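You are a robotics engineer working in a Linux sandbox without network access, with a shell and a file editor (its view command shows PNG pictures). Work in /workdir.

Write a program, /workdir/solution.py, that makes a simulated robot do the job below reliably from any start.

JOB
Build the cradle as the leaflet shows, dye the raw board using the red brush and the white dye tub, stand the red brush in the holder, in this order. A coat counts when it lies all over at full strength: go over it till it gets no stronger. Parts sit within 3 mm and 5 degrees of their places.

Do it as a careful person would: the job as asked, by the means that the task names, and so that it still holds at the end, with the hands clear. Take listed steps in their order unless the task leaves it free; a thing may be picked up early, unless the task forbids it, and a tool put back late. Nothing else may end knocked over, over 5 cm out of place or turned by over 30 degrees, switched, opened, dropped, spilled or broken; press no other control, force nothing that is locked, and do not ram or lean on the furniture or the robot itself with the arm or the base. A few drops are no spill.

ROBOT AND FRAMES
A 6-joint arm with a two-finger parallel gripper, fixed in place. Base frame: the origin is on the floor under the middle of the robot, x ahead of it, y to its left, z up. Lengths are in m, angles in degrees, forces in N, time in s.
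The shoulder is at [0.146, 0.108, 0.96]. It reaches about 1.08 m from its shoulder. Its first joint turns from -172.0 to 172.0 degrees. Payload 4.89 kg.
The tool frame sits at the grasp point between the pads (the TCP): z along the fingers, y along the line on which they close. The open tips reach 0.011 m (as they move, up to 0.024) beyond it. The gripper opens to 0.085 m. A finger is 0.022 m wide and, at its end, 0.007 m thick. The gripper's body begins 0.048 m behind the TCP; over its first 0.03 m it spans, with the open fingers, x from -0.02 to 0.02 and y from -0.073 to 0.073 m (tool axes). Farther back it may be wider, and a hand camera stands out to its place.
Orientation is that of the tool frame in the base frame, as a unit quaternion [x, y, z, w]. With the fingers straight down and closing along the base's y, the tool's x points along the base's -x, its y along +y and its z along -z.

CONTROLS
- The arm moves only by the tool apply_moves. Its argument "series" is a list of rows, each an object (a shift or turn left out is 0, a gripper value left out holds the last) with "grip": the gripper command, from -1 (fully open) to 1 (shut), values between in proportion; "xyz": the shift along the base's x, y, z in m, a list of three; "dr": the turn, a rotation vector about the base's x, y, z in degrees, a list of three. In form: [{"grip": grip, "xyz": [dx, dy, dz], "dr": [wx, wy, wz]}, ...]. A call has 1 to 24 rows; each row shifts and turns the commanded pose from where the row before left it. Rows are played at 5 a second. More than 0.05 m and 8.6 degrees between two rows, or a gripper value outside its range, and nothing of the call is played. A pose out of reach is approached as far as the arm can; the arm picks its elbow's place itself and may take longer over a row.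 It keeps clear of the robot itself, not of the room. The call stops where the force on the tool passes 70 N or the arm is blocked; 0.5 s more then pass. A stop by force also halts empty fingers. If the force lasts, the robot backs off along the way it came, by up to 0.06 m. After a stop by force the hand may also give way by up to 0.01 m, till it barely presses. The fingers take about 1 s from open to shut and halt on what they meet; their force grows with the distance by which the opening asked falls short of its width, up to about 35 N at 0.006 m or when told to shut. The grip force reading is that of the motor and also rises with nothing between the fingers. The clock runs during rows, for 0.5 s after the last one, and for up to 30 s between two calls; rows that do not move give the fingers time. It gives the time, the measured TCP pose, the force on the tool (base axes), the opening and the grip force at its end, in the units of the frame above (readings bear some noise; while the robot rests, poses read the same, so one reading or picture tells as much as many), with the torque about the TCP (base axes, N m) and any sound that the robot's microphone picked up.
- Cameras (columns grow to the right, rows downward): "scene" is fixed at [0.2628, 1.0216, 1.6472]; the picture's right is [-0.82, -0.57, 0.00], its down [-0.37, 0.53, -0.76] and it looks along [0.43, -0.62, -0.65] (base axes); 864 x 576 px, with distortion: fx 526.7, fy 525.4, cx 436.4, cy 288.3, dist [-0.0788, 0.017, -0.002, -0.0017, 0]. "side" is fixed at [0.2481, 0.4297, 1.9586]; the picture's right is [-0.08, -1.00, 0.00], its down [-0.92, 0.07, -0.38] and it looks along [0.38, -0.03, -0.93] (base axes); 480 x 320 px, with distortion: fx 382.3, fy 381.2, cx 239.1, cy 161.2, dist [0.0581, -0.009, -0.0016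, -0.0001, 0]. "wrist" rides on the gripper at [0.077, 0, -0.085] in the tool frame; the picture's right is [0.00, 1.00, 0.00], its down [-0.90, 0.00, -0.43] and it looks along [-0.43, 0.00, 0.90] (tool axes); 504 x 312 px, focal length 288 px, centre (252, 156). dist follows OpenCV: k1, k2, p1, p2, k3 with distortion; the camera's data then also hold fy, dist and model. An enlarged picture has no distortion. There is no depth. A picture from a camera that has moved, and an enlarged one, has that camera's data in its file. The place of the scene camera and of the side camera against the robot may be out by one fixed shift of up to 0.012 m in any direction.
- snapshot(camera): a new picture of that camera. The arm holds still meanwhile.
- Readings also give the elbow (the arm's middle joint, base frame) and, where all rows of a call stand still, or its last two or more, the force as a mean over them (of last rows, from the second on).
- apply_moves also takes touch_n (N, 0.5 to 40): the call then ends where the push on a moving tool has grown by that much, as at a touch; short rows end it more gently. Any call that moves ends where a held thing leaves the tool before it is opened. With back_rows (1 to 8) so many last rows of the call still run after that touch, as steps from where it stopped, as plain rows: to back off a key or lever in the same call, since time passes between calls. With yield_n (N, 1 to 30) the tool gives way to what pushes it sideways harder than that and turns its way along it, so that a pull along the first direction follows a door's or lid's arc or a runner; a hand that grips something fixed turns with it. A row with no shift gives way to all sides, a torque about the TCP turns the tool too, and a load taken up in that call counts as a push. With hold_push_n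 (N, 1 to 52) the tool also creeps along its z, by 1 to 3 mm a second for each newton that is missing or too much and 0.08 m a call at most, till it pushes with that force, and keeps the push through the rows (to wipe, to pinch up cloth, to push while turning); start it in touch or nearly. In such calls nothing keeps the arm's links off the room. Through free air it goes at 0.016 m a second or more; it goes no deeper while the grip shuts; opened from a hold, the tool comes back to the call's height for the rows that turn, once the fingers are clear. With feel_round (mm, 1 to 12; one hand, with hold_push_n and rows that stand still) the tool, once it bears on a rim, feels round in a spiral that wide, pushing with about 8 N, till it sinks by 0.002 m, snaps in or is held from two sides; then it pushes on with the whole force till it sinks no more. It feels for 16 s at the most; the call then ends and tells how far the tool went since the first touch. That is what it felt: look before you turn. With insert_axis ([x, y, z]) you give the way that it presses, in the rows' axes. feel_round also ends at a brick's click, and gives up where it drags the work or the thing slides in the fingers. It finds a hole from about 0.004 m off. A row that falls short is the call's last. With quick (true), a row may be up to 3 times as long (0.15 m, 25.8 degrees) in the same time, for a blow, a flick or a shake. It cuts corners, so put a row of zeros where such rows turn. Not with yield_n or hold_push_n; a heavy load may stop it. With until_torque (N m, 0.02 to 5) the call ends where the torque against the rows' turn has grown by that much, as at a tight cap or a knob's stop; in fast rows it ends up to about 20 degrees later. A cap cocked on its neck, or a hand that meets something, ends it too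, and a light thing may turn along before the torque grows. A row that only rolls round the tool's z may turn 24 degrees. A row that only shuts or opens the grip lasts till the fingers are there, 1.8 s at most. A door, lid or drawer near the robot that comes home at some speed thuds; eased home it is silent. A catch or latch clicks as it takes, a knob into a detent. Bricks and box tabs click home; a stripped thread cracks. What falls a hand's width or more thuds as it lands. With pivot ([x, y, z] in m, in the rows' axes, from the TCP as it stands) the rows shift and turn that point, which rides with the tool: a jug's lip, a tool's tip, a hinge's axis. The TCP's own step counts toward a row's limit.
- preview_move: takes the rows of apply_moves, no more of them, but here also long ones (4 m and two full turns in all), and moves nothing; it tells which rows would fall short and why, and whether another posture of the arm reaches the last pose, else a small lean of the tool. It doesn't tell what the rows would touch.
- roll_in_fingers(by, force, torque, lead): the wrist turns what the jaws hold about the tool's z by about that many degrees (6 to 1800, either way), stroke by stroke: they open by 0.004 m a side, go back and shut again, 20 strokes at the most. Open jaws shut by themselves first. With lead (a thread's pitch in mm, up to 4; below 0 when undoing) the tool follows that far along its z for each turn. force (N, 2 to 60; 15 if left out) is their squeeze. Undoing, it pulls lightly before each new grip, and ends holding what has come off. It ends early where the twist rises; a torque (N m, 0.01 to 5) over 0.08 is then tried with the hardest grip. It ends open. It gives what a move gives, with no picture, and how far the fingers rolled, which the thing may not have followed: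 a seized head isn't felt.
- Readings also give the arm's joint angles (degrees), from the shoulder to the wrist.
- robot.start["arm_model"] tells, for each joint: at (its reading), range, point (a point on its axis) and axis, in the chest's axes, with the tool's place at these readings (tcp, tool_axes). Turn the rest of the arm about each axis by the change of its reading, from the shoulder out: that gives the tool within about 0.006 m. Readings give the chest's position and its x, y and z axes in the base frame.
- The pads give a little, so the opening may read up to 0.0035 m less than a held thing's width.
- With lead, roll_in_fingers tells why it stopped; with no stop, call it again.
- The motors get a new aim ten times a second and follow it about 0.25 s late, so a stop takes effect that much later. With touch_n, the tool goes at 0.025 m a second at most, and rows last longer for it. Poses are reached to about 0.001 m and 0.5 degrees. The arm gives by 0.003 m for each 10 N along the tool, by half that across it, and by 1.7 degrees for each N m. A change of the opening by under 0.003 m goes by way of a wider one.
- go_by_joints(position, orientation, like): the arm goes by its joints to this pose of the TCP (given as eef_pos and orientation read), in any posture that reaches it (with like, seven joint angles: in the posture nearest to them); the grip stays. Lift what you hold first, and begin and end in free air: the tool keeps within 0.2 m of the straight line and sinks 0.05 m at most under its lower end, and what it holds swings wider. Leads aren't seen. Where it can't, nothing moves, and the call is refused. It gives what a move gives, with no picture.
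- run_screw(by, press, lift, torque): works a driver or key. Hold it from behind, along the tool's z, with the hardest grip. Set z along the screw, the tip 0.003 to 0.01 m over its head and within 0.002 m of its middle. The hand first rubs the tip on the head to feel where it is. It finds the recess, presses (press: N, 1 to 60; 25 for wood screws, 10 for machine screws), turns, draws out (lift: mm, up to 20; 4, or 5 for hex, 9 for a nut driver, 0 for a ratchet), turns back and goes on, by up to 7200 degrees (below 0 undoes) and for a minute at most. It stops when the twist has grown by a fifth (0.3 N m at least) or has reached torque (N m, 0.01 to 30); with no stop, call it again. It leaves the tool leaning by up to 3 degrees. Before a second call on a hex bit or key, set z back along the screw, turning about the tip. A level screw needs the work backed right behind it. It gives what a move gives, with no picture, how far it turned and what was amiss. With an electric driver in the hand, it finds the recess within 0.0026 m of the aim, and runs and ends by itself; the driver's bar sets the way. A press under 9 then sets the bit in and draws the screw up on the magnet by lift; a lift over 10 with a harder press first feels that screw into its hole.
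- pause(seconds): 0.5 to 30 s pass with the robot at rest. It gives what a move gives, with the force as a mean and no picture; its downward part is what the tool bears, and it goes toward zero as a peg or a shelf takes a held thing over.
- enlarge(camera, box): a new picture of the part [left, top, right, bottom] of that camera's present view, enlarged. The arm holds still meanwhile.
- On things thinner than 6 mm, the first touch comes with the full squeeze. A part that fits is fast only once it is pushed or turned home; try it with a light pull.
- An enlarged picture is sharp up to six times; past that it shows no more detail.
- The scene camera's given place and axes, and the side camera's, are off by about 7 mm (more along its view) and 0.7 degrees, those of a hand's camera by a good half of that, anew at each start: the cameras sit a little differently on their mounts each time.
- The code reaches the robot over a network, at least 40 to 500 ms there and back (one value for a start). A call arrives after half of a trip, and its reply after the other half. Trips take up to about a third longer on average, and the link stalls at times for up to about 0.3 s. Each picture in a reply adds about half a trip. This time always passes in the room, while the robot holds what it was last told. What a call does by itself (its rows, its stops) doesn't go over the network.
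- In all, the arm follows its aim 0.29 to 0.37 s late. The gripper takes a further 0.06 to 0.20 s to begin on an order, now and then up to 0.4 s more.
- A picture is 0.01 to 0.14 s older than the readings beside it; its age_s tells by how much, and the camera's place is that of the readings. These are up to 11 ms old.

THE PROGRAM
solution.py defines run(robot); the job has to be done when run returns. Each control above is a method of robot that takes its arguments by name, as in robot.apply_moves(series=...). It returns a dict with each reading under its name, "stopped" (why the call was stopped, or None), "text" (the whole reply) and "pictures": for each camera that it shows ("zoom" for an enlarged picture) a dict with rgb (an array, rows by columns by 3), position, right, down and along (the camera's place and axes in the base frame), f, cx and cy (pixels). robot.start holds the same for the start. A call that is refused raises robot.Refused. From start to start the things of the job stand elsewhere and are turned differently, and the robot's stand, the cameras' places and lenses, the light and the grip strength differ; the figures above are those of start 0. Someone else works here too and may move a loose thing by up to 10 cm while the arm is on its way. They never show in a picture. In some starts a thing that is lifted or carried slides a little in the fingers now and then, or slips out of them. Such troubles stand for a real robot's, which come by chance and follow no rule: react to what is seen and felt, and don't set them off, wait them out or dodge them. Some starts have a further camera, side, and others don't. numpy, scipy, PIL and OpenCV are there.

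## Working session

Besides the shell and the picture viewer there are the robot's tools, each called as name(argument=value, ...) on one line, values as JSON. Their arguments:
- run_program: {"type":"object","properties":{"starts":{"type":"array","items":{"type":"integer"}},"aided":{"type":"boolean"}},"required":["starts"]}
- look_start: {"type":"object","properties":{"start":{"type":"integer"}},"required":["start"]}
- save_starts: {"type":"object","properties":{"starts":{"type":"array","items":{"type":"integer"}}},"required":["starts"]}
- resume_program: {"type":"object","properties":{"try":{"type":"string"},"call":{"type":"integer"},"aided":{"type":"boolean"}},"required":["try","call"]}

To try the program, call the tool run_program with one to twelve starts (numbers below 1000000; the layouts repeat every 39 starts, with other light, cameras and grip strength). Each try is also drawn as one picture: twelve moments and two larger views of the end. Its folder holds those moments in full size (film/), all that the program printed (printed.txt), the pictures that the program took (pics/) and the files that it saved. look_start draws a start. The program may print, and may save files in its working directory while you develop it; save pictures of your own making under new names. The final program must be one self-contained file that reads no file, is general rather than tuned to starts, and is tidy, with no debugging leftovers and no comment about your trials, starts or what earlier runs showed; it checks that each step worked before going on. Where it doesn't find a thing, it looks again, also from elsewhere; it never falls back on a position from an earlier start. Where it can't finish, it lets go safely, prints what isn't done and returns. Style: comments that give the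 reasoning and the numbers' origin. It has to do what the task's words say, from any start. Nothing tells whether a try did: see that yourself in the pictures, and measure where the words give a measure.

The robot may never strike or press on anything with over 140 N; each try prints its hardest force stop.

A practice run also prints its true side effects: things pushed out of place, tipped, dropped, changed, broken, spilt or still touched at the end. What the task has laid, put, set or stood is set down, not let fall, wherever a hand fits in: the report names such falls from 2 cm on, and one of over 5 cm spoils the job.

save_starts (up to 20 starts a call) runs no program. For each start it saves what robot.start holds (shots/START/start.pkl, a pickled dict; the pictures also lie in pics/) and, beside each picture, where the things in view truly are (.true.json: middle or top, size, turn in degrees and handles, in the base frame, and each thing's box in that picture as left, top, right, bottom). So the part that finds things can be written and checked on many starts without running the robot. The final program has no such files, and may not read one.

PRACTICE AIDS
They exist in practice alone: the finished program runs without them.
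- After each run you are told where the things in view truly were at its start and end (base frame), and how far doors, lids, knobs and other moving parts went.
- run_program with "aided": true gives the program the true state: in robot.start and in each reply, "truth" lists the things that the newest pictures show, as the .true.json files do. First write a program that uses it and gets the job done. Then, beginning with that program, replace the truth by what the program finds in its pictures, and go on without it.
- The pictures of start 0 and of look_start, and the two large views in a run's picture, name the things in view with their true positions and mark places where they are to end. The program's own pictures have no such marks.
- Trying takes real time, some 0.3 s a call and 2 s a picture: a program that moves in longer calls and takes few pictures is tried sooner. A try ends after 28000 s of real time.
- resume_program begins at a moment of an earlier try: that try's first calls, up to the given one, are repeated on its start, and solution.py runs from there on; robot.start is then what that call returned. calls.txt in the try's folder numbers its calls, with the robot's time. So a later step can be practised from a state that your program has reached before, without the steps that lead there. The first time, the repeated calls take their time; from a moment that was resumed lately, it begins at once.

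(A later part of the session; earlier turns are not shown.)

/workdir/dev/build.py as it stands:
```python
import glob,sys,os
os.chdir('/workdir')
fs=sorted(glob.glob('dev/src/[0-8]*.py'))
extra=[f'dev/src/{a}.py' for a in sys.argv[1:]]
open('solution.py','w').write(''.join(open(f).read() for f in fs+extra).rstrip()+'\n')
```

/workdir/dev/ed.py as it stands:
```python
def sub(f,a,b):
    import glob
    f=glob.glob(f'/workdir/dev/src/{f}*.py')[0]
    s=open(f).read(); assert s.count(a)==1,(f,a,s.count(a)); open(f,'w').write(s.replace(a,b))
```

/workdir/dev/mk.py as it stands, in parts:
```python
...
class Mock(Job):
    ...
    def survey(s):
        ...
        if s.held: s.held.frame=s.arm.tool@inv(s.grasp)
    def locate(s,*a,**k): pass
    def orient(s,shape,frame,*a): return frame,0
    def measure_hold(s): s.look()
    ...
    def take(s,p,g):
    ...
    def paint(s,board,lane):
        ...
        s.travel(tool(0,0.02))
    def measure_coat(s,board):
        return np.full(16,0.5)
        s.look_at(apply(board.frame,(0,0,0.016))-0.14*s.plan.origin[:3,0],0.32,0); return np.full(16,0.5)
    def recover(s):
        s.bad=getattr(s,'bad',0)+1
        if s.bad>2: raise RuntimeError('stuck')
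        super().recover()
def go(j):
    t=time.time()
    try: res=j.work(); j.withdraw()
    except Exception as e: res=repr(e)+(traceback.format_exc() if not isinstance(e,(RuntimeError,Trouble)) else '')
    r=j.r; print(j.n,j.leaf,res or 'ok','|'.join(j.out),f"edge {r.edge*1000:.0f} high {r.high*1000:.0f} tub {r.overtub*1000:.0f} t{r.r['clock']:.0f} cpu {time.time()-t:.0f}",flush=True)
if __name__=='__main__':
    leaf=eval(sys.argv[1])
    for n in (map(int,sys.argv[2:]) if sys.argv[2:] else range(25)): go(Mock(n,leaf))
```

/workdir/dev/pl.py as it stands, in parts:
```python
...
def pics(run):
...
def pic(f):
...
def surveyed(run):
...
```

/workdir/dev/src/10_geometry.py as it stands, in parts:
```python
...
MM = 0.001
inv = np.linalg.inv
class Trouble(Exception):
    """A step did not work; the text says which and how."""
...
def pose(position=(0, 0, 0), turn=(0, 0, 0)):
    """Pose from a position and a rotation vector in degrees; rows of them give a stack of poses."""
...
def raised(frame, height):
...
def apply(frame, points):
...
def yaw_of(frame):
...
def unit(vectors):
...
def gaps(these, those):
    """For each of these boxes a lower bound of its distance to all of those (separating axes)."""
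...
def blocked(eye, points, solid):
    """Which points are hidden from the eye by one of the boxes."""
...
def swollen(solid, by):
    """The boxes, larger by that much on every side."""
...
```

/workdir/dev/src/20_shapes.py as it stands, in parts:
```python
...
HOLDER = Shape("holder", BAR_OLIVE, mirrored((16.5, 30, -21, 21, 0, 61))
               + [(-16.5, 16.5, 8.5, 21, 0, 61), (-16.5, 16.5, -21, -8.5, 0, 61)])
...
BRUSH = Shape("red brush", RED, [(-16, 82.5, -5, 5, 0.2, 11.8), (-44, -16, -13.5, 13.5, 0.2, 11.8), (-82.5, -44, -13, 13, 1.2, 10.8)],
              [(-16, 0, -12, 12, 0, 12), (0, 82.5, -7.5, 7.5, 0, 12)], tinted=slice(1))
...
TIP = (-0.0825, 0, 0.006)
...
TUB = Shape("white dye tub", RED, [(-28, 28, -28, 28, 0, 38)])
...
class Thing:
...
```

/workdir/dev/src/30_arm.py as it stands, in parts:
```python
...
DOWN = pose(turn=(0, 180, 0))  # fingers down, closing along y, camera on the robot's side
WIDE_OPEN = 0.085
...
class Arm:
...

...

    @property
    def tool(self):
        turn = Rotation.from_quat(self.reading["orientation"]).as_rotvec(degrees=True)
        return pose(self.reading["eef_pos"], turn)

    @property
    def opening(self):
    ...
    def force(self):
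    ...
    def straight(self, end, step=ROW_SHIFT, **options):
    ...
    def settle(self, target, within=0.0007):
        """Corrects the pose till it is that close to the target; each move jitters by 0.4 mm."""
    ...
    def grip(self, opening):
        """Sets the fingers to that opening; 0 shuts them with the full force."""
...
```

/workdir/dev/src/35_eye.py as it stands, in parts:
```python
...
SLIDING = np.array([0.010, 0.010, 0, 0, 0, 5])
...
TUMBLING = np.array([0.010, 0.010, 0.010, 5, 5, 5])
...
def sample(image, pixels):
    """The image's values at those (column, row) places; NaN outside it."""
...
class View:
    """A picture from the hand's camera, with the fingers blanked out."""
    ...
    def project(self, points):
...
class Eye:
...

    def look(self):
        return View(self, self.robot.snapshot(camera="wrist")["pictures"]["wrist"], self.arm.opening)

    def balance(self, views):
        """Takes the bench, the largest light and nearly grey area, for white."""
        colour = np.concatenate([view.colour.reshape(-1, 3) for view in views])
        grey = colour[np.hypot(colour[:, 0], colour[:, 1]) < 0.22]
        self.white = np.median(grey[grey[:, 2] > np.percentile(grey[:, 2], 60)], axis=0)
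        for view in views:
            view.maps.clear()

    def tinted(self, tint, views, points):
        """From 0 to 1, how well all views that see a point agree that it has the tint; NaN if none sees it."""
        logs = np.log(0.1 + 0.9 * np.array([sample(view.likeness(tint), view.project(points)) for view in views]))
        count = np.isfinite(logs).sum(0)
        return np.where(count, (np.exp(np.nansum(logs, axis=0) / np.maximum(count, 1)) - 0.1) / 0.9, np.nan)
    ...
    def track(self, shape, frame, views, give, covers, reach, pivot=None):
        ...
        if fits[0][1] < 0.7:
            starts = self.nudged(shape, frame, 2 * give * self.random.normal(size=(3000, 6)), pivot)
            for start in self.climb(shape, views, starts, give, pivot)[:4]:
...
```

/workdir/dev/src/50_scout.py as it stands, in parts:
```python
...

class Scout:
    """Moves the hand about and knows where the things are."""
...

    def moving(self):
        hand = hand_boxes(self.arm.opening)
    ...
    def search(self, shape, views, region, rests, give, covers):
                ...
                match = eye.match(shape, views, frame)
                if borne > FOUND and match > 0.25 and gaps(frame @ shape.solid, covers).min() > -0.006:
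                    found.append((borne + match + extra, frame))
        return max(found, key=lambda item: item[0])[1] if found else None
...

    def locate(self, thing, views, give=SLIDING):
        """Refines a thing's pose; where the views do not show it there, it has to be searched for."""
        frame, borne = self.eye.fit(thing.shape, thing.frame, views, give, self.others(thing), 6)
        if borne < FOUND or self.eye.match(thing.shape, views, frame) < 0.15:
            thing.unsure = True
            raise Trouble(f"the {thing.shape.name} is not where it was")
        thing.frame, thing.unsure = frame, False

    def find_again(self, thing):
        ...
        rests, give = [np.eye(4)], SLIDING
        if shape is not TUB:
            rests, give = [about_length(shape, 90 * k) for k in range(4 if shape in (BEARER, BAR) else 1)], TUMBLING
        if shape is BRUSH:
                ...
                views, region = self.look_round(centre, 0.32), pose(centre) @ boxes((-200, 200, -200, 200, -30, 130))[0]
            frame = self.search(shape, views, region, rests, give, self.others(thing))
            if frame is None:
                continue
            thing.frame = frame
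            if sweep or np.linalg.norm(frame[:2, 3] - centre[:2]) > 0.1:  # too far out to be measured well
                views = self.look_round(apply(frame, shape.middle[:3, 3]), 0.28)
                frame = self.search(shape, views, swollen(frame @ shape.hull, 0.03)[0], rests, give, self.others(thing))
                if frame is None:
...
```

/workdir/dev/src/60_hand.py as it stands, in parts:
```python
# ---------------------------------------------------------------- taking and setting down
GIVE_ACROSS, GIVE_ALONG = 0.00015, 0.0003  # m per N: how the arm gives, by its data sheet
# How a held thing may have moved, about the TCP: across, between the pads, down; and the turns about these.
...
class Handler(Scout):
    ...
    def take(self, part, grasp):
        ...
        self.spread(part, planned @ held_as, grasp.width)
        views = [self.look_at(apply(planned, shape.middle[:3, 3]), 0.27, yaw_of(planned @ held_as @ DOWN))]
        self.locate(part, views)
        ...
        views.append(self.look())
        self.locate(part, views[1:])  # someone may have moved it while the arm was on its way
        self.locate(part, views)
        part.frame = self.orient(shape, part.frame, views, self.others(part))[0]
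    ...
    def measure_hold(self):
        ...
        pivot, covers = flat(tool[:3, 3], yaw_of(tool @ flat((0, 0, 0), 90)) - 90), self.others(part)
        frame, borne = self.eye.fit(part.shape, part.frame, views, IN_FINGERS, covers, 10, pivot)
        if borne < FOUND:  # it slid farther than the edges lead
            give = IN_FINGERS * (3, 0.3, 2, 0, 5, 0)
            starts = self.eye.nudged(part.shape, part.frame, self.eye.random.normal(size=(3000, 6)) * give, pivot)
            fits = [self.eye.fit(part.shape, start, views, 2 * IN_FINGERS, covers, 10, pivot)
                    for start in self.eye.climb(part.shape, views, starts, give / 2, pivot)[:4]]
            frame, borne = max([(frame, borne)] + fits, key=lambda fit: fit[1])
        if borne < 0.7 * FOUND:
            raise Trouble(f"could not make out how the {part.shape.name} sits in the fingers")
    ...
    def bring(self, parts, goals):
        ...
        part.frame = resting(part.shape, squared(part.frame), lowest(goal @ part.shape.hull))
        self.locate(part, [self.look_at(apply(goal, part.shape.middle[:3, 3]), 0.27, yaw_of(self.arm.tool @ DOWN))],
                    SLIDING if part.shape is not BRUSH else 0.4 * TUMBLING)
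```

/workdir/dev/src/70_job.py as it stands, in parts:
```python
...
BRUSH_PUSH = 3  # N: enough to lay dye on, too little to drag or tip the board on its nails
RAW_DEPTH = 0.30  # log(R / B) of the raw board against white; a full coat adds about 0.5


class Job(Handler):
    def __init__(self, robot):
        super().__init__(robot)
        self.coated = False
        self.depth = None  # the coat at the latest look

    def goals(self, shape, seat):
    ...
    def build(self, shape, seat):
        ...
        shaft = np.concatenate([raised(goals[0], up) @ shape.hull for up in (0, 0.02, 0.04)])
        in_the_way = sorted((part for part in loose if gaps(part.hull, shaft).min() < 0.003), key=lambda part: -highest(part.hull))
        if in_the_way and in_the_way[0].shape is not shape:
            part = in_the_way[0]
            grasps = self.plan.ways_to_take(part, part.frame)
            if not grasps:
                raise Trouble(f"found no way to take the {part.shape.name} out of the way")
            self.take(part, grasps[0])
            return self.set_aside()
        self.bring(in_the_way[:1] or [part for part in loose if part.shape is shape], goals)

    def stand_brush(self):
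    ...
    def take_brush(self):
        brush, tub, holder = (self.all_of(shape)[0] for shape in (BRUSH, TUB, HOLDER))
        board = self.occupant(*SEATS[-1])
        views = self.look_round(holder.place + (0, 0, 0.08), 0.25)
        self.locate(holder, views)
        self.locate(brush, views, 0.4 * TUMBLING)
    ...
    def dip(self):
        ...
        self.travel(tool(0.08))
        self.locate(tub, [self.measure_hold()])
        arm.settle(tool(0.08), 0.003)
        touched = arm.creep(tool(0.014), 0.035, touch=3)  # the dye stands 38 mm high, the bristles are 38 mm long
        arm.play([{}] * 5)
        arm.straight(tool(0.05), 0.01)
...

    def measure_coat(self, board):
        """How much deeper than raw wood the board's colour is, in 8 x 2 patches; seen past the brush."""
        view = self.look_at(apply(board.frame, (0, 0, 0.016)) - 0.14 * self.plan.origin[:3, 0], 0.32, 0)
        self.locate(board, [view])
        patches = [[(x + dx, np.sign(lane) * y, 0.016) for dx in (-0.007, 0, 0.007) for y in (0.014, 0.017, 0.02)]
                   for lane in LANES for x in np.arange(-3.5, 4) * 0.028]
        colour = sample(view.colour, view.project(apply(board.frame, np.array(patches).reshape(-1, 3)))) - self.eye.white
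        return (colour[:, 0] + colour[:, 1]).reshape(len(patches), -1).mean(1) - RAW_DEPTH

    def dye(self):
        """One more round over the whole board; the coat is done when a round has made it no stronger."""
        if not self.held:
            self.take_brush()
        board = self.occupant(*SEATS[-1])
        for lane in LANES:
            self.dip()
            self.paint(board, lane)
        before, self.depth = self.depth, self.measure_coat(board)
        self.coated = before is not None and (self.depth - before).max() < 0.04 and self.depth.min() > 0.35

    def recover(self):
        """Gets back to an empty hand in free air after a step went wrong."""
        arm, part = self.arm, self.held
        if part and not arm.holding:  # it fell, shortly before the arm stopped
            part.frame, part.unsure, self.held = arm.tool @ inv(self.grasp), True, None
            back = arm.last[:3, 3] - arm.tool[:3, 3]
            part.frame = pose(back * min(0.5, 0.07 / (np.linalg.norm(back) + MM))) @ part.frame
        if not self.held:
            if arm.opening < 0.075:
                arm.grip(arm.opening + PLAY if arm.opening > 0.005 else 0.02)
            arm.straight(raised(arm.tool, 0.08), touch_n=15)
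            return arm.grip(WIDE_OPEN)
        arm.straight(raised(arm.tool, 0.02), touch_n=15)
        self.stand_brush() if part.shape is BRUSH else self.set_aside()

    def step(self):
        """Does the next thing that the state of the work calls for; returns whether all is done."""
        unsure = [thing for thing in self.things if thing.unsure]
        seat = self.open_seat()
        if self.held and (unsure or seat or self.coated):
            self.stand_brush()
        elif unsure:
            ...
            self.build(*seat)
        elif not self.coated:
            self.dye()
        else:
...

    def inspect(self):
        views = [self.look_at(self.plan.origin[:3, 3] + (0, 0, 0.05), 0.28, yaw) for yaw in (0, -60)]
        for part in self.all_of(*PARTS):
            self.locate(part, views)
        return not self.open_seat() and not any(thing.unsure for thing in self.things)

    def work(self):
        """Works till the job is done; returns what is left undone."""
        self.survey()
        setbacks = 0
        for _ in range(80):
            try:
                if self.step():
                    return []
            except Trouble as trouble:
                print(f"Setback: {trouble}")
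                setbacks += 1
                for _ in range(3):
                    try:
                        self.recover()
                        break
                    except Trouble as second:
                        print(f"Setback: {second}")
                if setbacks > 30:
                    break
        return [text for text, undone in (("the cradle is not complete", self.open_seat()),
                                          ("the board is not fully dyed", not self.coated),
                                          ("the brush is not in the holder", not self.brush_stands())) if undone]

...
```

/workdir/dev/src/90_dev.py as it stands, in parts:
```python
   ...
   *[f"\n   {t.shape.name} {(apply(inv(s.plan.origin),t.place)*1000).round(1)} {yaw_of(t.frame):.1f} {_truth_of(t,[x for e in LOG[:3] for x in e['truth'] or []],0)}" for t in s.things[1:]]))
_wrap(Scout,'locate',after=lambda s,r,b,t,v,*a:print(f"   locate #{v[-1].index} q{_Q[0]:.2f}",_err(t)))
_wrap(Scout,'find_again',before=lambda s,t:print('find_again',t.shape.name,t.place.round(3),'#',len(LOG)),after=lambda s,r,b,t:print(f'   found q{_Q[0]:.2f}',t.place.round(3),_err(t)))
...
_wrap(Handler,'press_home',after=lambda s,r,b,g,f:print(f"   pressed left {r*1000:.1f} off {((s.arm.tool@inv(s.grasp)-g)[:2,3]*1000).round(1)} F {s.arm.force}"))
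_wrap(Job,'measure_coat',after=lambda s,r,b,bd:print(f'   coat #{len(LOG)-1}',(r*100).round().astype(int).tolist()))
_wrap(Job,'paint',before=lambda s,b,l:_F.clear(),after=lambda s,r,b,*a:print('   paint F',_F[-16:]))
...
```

View /workdir/dev/s.png

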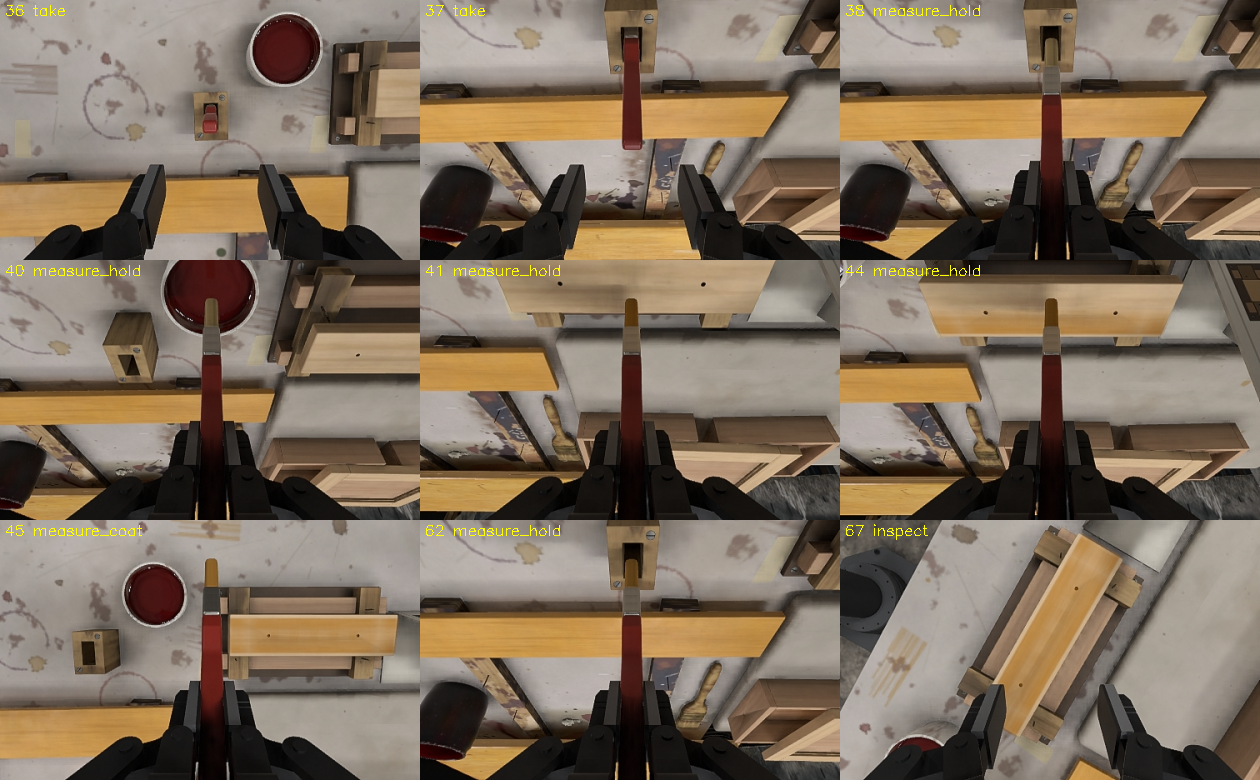

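```bash
cd /workdir/dev && python3 - <<'E'
from ed import sub
sub('20','''    @property
    def hull(self):''','''    @property
    def centre(self):
        return apply(self.frame, self.shape.middle[:3, 3])

    @property
    def hull(self):''')
sub('35','''            starts = self.nudged(shape, frame, 2 * give * self.random.normal(size=(3000, 6)), pivot)''',
'''            starts = self.nudged(shape, frame, 2 * give * self.random.standard_t(3, (3000, 6)).clip(-6, 6), pivot)''')
sub('50','''    def moving(self):''','''    def top_of(self, part):
        """The uppermost of the parts that are stacked on this one, or else itself."""
        above = [other for other in self.all_of(*PARTS) if other is not self.held and not other.unsure
                 and other.centre[2] > part.centre[2] + 0.005 and gaps(part.hull, other.hull).min() < 0.002]
        return self.top_of(above[0]) if above else part

    def moving(self):''')
sub('50','''    def look(self):
        """Takes a picture, and notes any loose thing that is not where it should be in it."""
        view = self.eye.look()
        if self.held:
            self.held.frame = self.arm.tool @ inv(self.grasp)
        camera = view.camera[:3, 3]
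        for thing in self.all_of(TUB, BRUSH, *PARTS):
            core = apply(thing.frame, thing.shape.core)
            steep = unit(camera - core)[:, 2] > 0.75  # at a slant the tub's wall hides the dye
            like = self.eye.tinted(thing.shape.tint, [view], core[steep & ~blocked(camera, core, self.others(thing))])
            like = like[np.isfinite(like)]
            if thing is not self.held and len(like) > 0.5 * len(core) and like.mean() < 0.25:
                thing.unsure = True
        return view
''','''    def missing(self, thing, frame, views):
        """Whether the views have that pose in plain sight and do not show the thing's tint there."""
        core, likeness = apply(frame, thing.shape.core), []
        for view in views:
            camera = view.camera[:3, 3]
            steep = unit(camera - core)[:, 2] > 0.75  # at a slant the tub's wall hides the dye
            plain = steep & ~blocked(camera, core, self.others(thing))
            like = self.eye.tinted(thing.shape.tint, [view], core)
            likeness += list(like[plain & np.isfinite(like)])
        return len(likeness) > 0.5 * len(core) and np.mean(likeness) < 0.25

    def look(self):
        """Takes a picture, and notes any loose thing that is not where it should be in it."""
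        view = self.eye.look()
        if self.held:
            self.held.frame = self.arm.tool @ inv(self.grasp)
        for thing in self.all_of(TUB, BRUSH, *PARTS):
            if thing is not self.held and thing is self.top_of(thing) and self.missing(thing, thing.frame, [view]):
                thing.unsure = True
        return view
''')
sub('50','''gaps(frame @ shape.solid, covers).min() > -0.006:
                    found''','''fits_in(shape, frame, covers):
                    found''')
sub('50','''class Scout:''','''def fits_in(shape, frame, covers):
    """Whether the shape's main body keeps out of the other things, but for the error of measuring."""
    return gaps(frame @ shape.solid[:1], covers).min() > -0.006


class Scout:''')
sub('50','''    def locate(self, thing, views, give=SLIDING):
        """Refines a thing's pose; where the views do not show it there, it has to be searched for."""
        frame, borne = self.eye.fit(thing.shape, thing.frame, views, give, self.others(thing), 6)
        if borne < FOUND or self.eye.match(thing.shape, views, frame) < 0.15:
            thing.unsure = True
            raise Trouble(f"the {thing.shape.name} is not where it was")
        thing.frame, thing.unsure = frame, False
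''','''    def sighted(self, thing, views, give):
        """The pose at which the views show a thing near its last place, or None."""
        covers = self.others(thing)
        frame, borne = self.eye.track(thing.shape, thing.frame, views, give, covers, 6)
        enough = FOUND * (0.7 if thing.shape is BRUSH else 1)  # the brush is rounder than its model
        there = borne > enough and fits_in(thing.shape, frame, covers) and not self.missing(thing, frame, views)
        return frame if there else None

    def confirm(self, thing, views, give):
        """Gives a thing's pose in the views; where they do not show it, it has to be searched for."""
        frame = self.sighted(thing, views, give)
        thing.unsure = frame is None
        if thing.unsure:
            raise Trouble(f"the {thing.shape.name} is not where it was")
        return frame

    def locate(self, thing, views, give=SLIDING):
        thing.frame = self.confirm(thing, views, give)
''')
sub('50','''        if shape is not TUB:
            rests, give =''','''        if shape in (BRUSH, *PARTS):
            rests, give =''')
sub('50','''            frame = self.search(shape, views, region, rests, give, self.others(thing))
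            if frame is None:
                continue
            thing.frame = frame
''','''            frame = self.search(shape, views, region, rests, give, self.others(thing))
            if frame is None and not sweep:
                frame = self.sighted(thing, views, 0.4 * give)
            if frame is None:
                continue
            thing.frame = frame
''')
sub('60','''GIVE_ACROSS, GIVE_ALONG = 0.00015, 0.0003  # m per N: how the arm gives, by its data sheet''','''GIVE_ACROSS = 0.00015  # m per N: how the arm gives sideways, by its data sheet''')
sub('60','''        views = [self.look_at(apply(planned, shape.middle[:3, 3]), 0.27, yaw_of(planned @ held_as @ DOWN))]''','''        views = [self.look_at(part.centre, 0.27, yaw_of(planned @ held_as @ DOWN))]''')
sub('60','''        self.locate(part, views[1:])  # someone may have moved it while the arm was on its way
''','''        self.confirm(part, views[1:], 0.2 * SLIDING)  # someone may have moved it while the arm was on its way
''')
sub('60','''        frame, borne = self.eye.fit(part.shape, part.frame, views, IN_FINGERS, covers, 10, pivot)
        if borne < FOUND:  # it slid farther than the edges lead
            give = IN_FINGERS * (3, 0.3, 2, 0, 5, 0)
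            starts = self.eye.nudged(part.shape, part.frame, self.eye.random.normal(size=(3000, 6)) * give, pivot)
            fits = [self.eye.fit(part.shape, start, views, 2 * IN_FINGERS, covers, 10, pivot)
                    for start in self.eye.climb(part.shape, views, starts, give / 2, pivot)[:4]]
            frame, borne = max([(frame, borne)] + fits, key=lambda fit: fit[1])
''','''        frame, borne = self.eye.track(part.shape, part.frame, views, IN_FINGERS, covers, 10, pivot)
''')
sub('60','''[self.look_at(apply(goal, part.shape.middle[:3, 3]), 0.27,''','''[self.look_at(part.centre, 0.27,''')

sub('70','''RAW_DEPTH = 0.30  # log(R / B) of the raw board against white; a full coat adds about 0.5
''','''# The coat is read as log(R / B) in 8 patches a lane, of 9 points each; the brush hides the very middle.
PATCHES = MM * np.array([[(x + dx, np.sign(lane) * y, 16) for dx in (-5, 0, 5) for y in (12, 16, 20)]
                         for lane in LANES for x in (-99, -74, -49, -24, 24, 49, 74, 99)])
FULL_COAT, NO_STRONGER = 0.3, 0.04  # a coat adds about 0.5 to the raw wood's reading; readings repeat within 0.02
''')
sub('70','''        self.depth = None  # the coat at the latest look
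''','''        self.shades = []  # the board's patches: raw, and then after each round
''')
sub('70','''        in_the_way = sorted((part for part in loose if gaps(part.hull, shaft).min() < 0.003), key=lambda part: -highest(part.hull))
        if in_the_way and in_the_way[0].shape is not shape:
            part = in_the_way[0]
            grasps = self.plan.ways_to_take(part, part.frame)
            if not grasps:
                raise Trouble(f"found no way to take the {part.shape.name} out of the way")
            self.take(part, grasps[0])
            return self.set_aside()
        self.bring(in_the_way[:1] or [part for part in loose if part.shape is shape], goals)
''','''        in_the_way = [part for part in loose if gaps(part.hull, shaft).min() < 0.003]
        in_the_way.sort(key=lambda part: -highest(part.hull))
        tops = [self.top_of(part) for part in in_the_way[:1] or loose if part.shape is shape or in_the_way]
        fitting = [part for part in tops if part.shape is shape]
        if fitting:
            return self.bring(fitting, goals)
        grasps = self.plan.ways_to_take(tops[0], tops[0].frame)
        if not grasps:
            raise Trouble(f"found no way to take the {tops[0].shape.name} out of the way")
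        self.take(tops[0], grasps[0])
        self.set_aside()
''')
sub('70','''        board = self.occupant(*SEATS[-1])
        views = self.look_round(holder.place''','''        board = self.occupant(*SEATS[-1])
        self.locate(tub, [self.look_at(tub.centre, 0.27, 0)])
        views = self.look_round(holder.place''')
sub('70','''        self.measure_hold()
        arm.settle(tool(0, 0.004), MM)
        free = arm.force[2]
''','''        self.measure_hold()
        free = arm.force[2]
        arm.settle(tool(0, 0.004), MM)
''')
s=open('src/70_job.py').read()
a=s.index('    def measure_coat'); b=s.index('    def step(self)')
s=s[:a]+'''    def measure_coat(self, board):
        """Reads the board's patches, seen past the brush while that is held low over the plate's front."""
        points = apply(board.frame, PATCHES.reshape(-1, 3))

        def off_centre(tool):
            seen = apply(inv(tool @ self.eye.mount), points)
            return abs(seen[:, :2] / seen[:, 2:] / (0.8, 0.45)).max()  # 1 is near the picture's border

        tools = [self.upright_at(apply(self.plan.origin, (0, y, z))) @ self.grasp
                 for z in (0.092, 0.12) for y in (0.03, 0.045, 0.06, 0.08)]
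        self.travel(min(tools, key=lambda tool: max(off_centre(tool), 1)))
        view = self.measure_hold()
        self.confirm(board, [view], 0.2 * SLIDING)
        colour = sample(view.colour, view.project(points))
        colour[blocked(view.camera[:3, 3], points, swollen(self.held.hull, 0.002))] = np.nan
        return np.ma.masked_invalid(colour[:, 0] + colour[:, 1]).reshape(len(PATCHES), -1).mean(1)

    def dye(self):
        """One more round over the whole board; the coat is done when a round has made it no stronger."""
        if not self.held:
            self.take_brush()
        board = self.occupant(*SEATS[-1])
        if not self.shades:
            self.shades.append(self.measure_coat(board))
        for lane in LANES:
            self.dip()
            self.paint(board, lane)
        self.shades.append(self.measure_coat(board))
        raw, (before, now) = self.shades[0], self.shades[-2:]
        self.coated = bool((now - before).max() < NO_STRONGER and (now - raw).min() > FULL_COAT)

    def recover(self, first_try):
        """Gets back to an empty hand in free air after a step went wrong."""
        arm, part = self.arm, self.held
        if part and not arm.holding:  # it fell, shortly before the arm stopped
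            part.frame, part.unsure, self.held = arm.tool @ inv(self.grasp), True, None
            back = arm.last[:3, 3] - arm.tool[:3, 3]
            part.frame = pose(back * min(0.5, 0.07 / (np.linalg.norm(back) + MM))) @ part.frame
        if self.held:
            if lowest(arm.tool @ inv(self.grasp) @ part.shape.hull) < self.plan.bench + 0.08:
                arm.straight(raised(arm.tool, 0.02), touch_n=15)
            return self.stand_brush() if part.shape is BRUSH and first_try else self.set_aside()
        if arm.opening < 0.075:
            arm.grip(arm.opening + PLAY if arm.opening > 0.005 else 0.02)
        rise = np.clip(self.plan.bench + 0.2 - arm.tool[2, 3], 0, 0.08)  # the brush in its holder is 0.17 m high
        arm.straight(raised(arm.tool, rise), touch_n=15)
        arm.grip(WIDE_OPEN)

'''+s[b:]
a=s.index('    def inspect'); b=s.index('        return [text for text')
s=s[:a]+'''    def inspect(self):
        """A last look at the board; what lies under it is held in place by dowels and notches."""
        board = self.occupant(*SEATS[-1])
        self.locate(board, [self.look_at(board.centre, 0.28, yaw) for yaw in (0, -60)])
        return not self.open_seat() and not any(thing.unsure for thing in self.things)

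    def work(self):
        """Works till the job is done or no headway is made; returns what is left undone."""
        self.survey()
        in_a_row = 0
        for _ in range(MOST_STEPS):
            try:
                if self.step():
                    break
                in_a_row = 0
            except Trouble as trouble:
                print(f"Setback: {trouble}")
                in_a_row += 1
                for attempt in range(3):
                    try:
                        self.recover(attempt == 0)
                        break
                    except Trouble as further:
                        print(f"Setback: {further}")
                if in_a_row > 4:
                    break
'''+s[b:]
s=s.replace('''        seat = self.open_seat()
        if self.held and (unsure or seat or self.coated):''','''        seat = self.open_seat()
        dyeing = not self.coated and len(self.shades) <= MOST_ROUNDS
        if self.held and (unsure or seat or not dyeing):''').replace("        elif not self.coated:\n","        elif dyeing:\n")
s=s.replace('''

class Job(''','''MOST_ROUNDS, MOST_STEPS = 7, 60  # without setbacks it takes 2 rounds and 9 steps


class Job(''')
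open('src/70_job.py','w').write(s)
s=open('src/90_dev.py').read()
s=s.replace("(r*100).round().astype(int).tolist()))","((r-(s.shades[0] if s.shades else 0))*100).round().filled(-99).astype(int).tolist()))")
s=s.replace('''_wrap(Scout,'locate',after=lambda s,r,b,t,v,*a:print(f"   locate #{v[-1].index} q{_Q[0]:.2f}",_err(t)))''','''_wrap(Eye,'track',after=lambda s,r,b,*a,**k:_Q.__setitem__(0,r[1]))
_wrap(Scout,'sighted',after=lambda s,r,b,t,v,*a:print(f"   sight #{v[-1].index}/{len(v)} q{_Q[0]:.2f}",_err(Thing(t.shape,r)) if r is not None else t.shape.name+' NONE '+_err(t)))
def _limit(s,*a):
    if s.arm.reading['clock']>LIMIT[0]: raise RuntimeError('dev time limit')
LIMIT=[1500]
_wrap(Job,'step',before=_limit)''')
open('src/90_dev.py','w').write(s)
s=open('mk.py').read()
s=s.replace("    def locate(s,*a,**k): pass\n","    def confirm(s,t,*a): t.unsure=False; return t.frame\n")
a=s.index("    def measure_coat"); b=s.index("def go(j)")
s=s[:a]+'''    def measure_coat(s,board):
        class Stop(Exception): pass
        def mh(): raise Stop
        s.measure_hold=mh
        try: super().measure_coat(board)
        except Stop: pass
        del s.measure_hold
        if not s.shades: s.out.append(str((apply(inv(s.plan.origin)@s.arm.tool@inv(s.grasp),TIP)*1000).round()))
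        return np.full(16,0.5*bool(s.shades))
    def recover(s,*a):
        s.bad=getattr(s,'bad',0)+1
        if s.bad>2: raise RuntimeError('stuck')
        super().recover(*a)
'''+s[b:]
open('mk.py','w').write(s)
E
cd ..; python3 dev/build.py; python3 -W ignore dev/mk.py 361,37 0 1 12 | cut -c1-260
```

```text
0 (361, 37) ok earer c0.6 r0 t15 h51|earer c1.6 r0 t15 h41|l bar c4.6 r0 t40 h52|l bar c0.8 r0 t0 h52|board c1.8 r0 t25 h78|brush c0.3 r0 t25|[ 0. 30. 92.] h56 edge 23 high 78 tub 0 t368 cpu 22
1 (361, 37) ok earer c0.6 r0 t15 h51|earer c0.6 r0 t15 h41|l bar c3.2 r0 t40 h52|l bar c1.3 r0 t25 h52|board c1.7 r0 t25 h78|brush c0.3 r0 t25|[-0. 30. 92.] h56 edge 52 high 78 tub 0 t360 cpu 24
12 (361, 37) ok earer c1.0 r0 t20 h111|earer c1.1 r0 t5 h81|l bar c3.1 r0 t40 h92|l bar c0.8 r0 t0 h52|board c2.0 r0 t5 h78|brush c0.3 r0 t25|[-0. 30. 92.] h56 edge 47 high 111 tub 115 t359 cpu 21
```

```bash
cd /workdir/dev && python3 - <<'E'
from ed import sub
sub('70','''        return [text for text, undone in (("the cradle is not complete", self.open_seat()),
                                          ("the board is not fully dyed", not self.coated),
                                          ("the brush is not in the holder", not self.brush_stands())) if undone]''',
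'''        checks = [(self.open_seat(), "the cradle is not complete"), (not self.coated, "the coat is not at full strength"),
                  (not self.brush_stands(), "the brush is not in the holder")]
        checks += [(thing.unsure, f"the {thing.shape.name} was lost from sight") for thing in self.things]
        return [text for undone, text in checks if undone]''')
E
cd ..; python3 dev/build.py 90_dev; (python3 -W ignore dev/pl.py 019_start1 019_start2 019_start3 019_start4 018_start0 > dev/o1.txt 2>&1 & python3 -W ignore dev/pl.py 019_start5 019_start6 019_start7 019_start8 018_start11 > dev/o2.txt 2>&1; wait); cat dev/o1.txt dev/o2.txt | sed 's/  */ /g' | grep -v -E "^ (bearer|nail bar|board|red brush)"; cat dev/o1.txt dev/o2.txt | grep -E "^   (bearer|nail bar|board)" | sed 's/.*err//' | tr -d '[]' | awk '{for(i=1;i<=NF;i++) if($i!="yaw"){a=$i<0?-$i:$i; if(a>m[i])m[i]=a}} END{print NR, m[1],m[2],m[3],m[5]}'
```

```text
019_start1
survey [0.7555 0.1908 0.7994] 89.96 cam [ 0.9 -2. -0.6] [ 0.36 -0.02 -0.02] front 0.195 
 leaflet [366.5 57.1 0. ] -89.2 
 holder [-305. -22.8 0. ] 0.1 
 white dye tub [-214.6 -21. 0. ] 73.4 err [-0.7 1.2 -0.6] 
28.5 s 8 pictures
019_start2
survey [0.8557 0.2404 0.8014] 89.91 cam [-0.2 2.7 12.2] [ 0.1 0.2 -0.31] front 0.205 
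 leaflet [361. 35.4 0. ] -90.4 
 holder [-305.2 -23. 0. ] -179.9 
 white dye tub [-213.2 14.6 0. ] -25.8 err [-0.3 0.3 1.4] 
29.1 s 8 pictures
019_start3
survey [0.7561 0.2394 0.8004] 89.97 cam [-0.7 -2.2 -7.1] [ 0.37 -0.14 0.04] front 0.2 
 leaflet [361.3 35.5 0. ] -90.3 
 holder [-304.9 -22.7 0. ] -179.6 
 white dye tub [-212.7 56.5 0. ] -130.9 err [ 0.4 -0.3 0.4] 
29.1 s 8 pictures
019_start4
survey [0.9057 0.1899 0.7998] 89.98 cam [-0.2 1. -6. ] [0.3 0. 0.51] front 0.205 
 leaflet [361.4 35. 0. ] -90.4 
 holder [-305.2 -23.4 0. ] -179.5 
 white dye tub [-421.7 4.1 0. ] -57.9 err [-0.5 3.2 -0.2] 
31.6 s 8 pictures
018_start0
survey [0.7556 0.2906 0.7997] 89.99 cam [ 1.9 -0.2 7.1] [0.14 0.15 0.14] front 0.185 
 leaflet [361. 35.7 0. ] -90.2 
 holder [-304.9 -23. 0. ] -179.9 
 white dye tub [-192.7 -22.4 0. ] 149.3 err [ 0.9 0.8 -0.3] 
28.9 s 8 pictures
019_start5
survey [0.8567 0.1399 0.8001] 89.95 cam [-1.3 5. -1. ] [ 0.21 0.26 -0.13] front 0.205 
 leaflet [356.5 49.3 0. ] -90.4 
 holder [-305.5 -24. 0. ] 179.2 
 white dye tub [-210.9 -14.2 0. ] -157.9 err [ 4.7 -2. 0.1] 
30.3 s 8 pictures
019_start6
survey [0.7553 0.1385 0.8001] 89.93 cam [ 2.4 4.1 -0.3] [ 0.13 0.2 -0.27] front 0.185 
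 leaflet [368.9 61.6 0. ] -90.8 
 holder [-305.1 -23.4 0. ] -179.8 
 white dye tub [-408.5 -34.2 0. ] -172.7 err [0. 1. 0.1] 
29.3 s 8 pictures
019_start7
survey [0.9047 0.1908 0.8003] 89.94 cam [-2. -2.4 0.4] [ 0.14 0.09 -0.41] front 0.205 
 leaflet [361.3 34.8 0. ] -90.5 
 holder [-304.9 -23.1 0. ] 179.9 
 white dye tub [-214.9 -40. 0. ] 167.7 err [-0.6 0.9 0.3] 
29.4 s 8 pictures
019_start8
survey [0.8053 0.1406 0.7996] 89.93 cam [ 0.4 2. -3.2] [-0.14 -0.06 0.51] front 0.205 
 leaflet [360.9 35.6 0. ] -90.3 
 holder [-305. -23.6 0. ] 179.7 
 white dye tub [-206. -32.3 0. ] -45.1 err [ 2.3 -0.4 -0.4] 
31.9 s 8 pictures
018_start11
survey [0.8554 0.2887 0.7999] 89.93 cam [-2.5 -2.2 3. ] [ 0.09 -0.09 -0.22] front 0.205 
 leaflet [361.4 35.6 0. ] -90.3 
 holder [-304.8 -23.7 0. ] 179.9 
 white dye tub [-203. -40.7 0. ] -99.4 err [ 1.8 -0.4 -0.1] 
28.2 s 8 pictures
50 1.8 2 1.7 0.5
```

```bash
cd /workdir; cat > dev/t2.py <<'E'
import sys; sys.path[:0]=['.','dev']
from pl import *; from solution import *
run=sys.argv[1]; import io,contextlib
with contextlib.redirect_stdout(io.StringIO()): j,V=surveyed(run)
F=pics(run); brush=j.all_of(BRUSH)[0]; tub=j.all_of(TUB)[0]; f0=brush.frame.copy()
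for t in j.things:
    if t.shape in PARTS: t.unsure=True
def view(i,o=0.085):
    v=View(j.eye,pic(F[i]),o); v.index=i; return v
for grp in eval(sys.argv[2]):
    brush.frame=f0; vs=[view(i) for i in grp]; r=j.sighted(brush,vs,0.4*TUMBLING)
    if r is not None: print('      tip',(apply(inv(j.all_of(HOLDER)[0].frame)@r,TIP)*1000).round(1))
brush.unsure=True
for i in eval(sys.argv[3]): j.sighted(tub,[view(i,0.012)],SLIDING)
E
python3 -W ignore dev/t2.py 019_start1 "[(33,34,35),(42,43,44),(48,49,50),(51,52,53),(54,55,56),(57,),(61,62,63),(70,71,72),(76,77,78),(79,)]" "[39,40,68]" > dev/o1.txt 2>&1 &
python3 -W ignore dev/t2.py 019_start6 "[(38,39,40),(47,48,49),(50,51,52),(56,57,58),(59,),(65,66,67),(71,72,73)]" "[44,45,63,78]" > dev/o2.txt 2>&1; wait; cat dev/o1.txt dev/o2.txt
```

```text
   sight #35/3 q0.74 red brush err [ 0.6  0.6 -1.4]
      tip [ 0.8 -0.2  2.7]
   sight #44/3 q0.59 red brush err [-0.5  4.7 -1.5] tilt 3/0
      tip [-0.4 -0.2  2.7]
   sight #50/3 q0.59 red brush err [-0.3  4.8 -1.5] tilt 3/0
      tip [0.  0.1 2.7]
   sight #53/3 q0.71 red brush err [-0.6  4.6 -0.8] tilt 2/0
      tip [-0.1  0.3  3.3]
   sight #56/3 q0.60 red brush err [-0.3  4.8 -1.4] tilt 3/0
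      tip [0.1 0.3 2.7]
   sight #57/1 q0.50 red brush err [ 6.8  5.  -1.2] tilt 6/0
      tip [14.4  0.7  3.3]
   sight #63/3 q0.58 red brush err [-0.4  4.9 -1.4] tilt 3/0
      tip [-0.   0.4  2.8]
   sight #72/3 q0.67 red brush err [ 0.   4.3 -0.8] tilt 2/0
      tip [0.6 1.4 3.3]
   sight #78/3 q0.61 red brush err [ 0.   4.4 -1.4] tilt 2/0
      tip [0.3 1.  2.7]
   sight #79/1 q0.56 red brush err [ 6.7  4.9 29.7] tilt 10/0
      tip [20.8  2.7 35.1]
   sight #39/1 q0.73 white dye tub err [-0.4  0.7 -0.6]
   sight #40/1 q0.00 white dye tub NONE white dye tub err [-0.7  1.2 -0.6]
   sight #68/1 q0.00 white dye tub NONE white dye tub err [-0.7  1.2 -0.6]
   sight #40/3 q0.70 red brush err [ 0.4 -1.3 -1.7]
      tip [-0.6 -0.7  1.8]
   sight #49/3 q0.59 red brush err [-2.  -5.7 -1. ] tilt 3/0
      tip [ 1.4 -0.   2.5]
   sight #52/3 q0.57 red brush err [-2.2 -6.  -1.1] tilt 3/0
      tip [1.8 0.4 2.4]
   sight #58/3 q0.59 red brush err [-2.2 -6.7 -1.1] tilt 2/0
      tip [1.9 2.  2.4]
   sight #59/1 q0.70 red brush err [-2.7 -3.9 -0.8] tilt 3/0
      tip [2.3 6.7 2.7]
   sight #67/3 q0.70 red brush err [-0.8 -1.6 -1. ]
      tip [0.4 0.1 2.4]
   sight #73/3 q0.68 red brush err [-0.5 -1.2 -1.1]
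      tip [-0.4 -0.8  2.3]
   sight #44/1 q0.97 white dye tub err [ 0.7 -1.2  0.1]
   sight #45/1 q0.00 white dye tub NONE white dye tub err [0.  1.  0.1]
   sight #63/1 q0.00 white dye tub NONE white dye tub err [0.  1.  0.1]
   sight #78/1 q0.00 white dye tub NONE white dye tub err [0.  1.  0.1]
```

```bash
cd /workdir/dev && python3 - <<'E'
from ed import sub
sub('50','''        """The pose at which the views show a thing near its last place, or None."""
        covers = self.others(thing)
''','''        """The pose at which the views show a thing near its last place, or None."""
        covers = self.others(thing)
        if np.isfinite(self.eye.tinted(thing.shape.tint, views, apply(thing.frame, thing.shape.core))).mean() < 0.2:
            return thing.frame  # too little of it is in the pictures to tell
''')
E
cd ..; python3 dev/build.py 90_dev; python3 -c "import solution"
```

```text
(no output)
```

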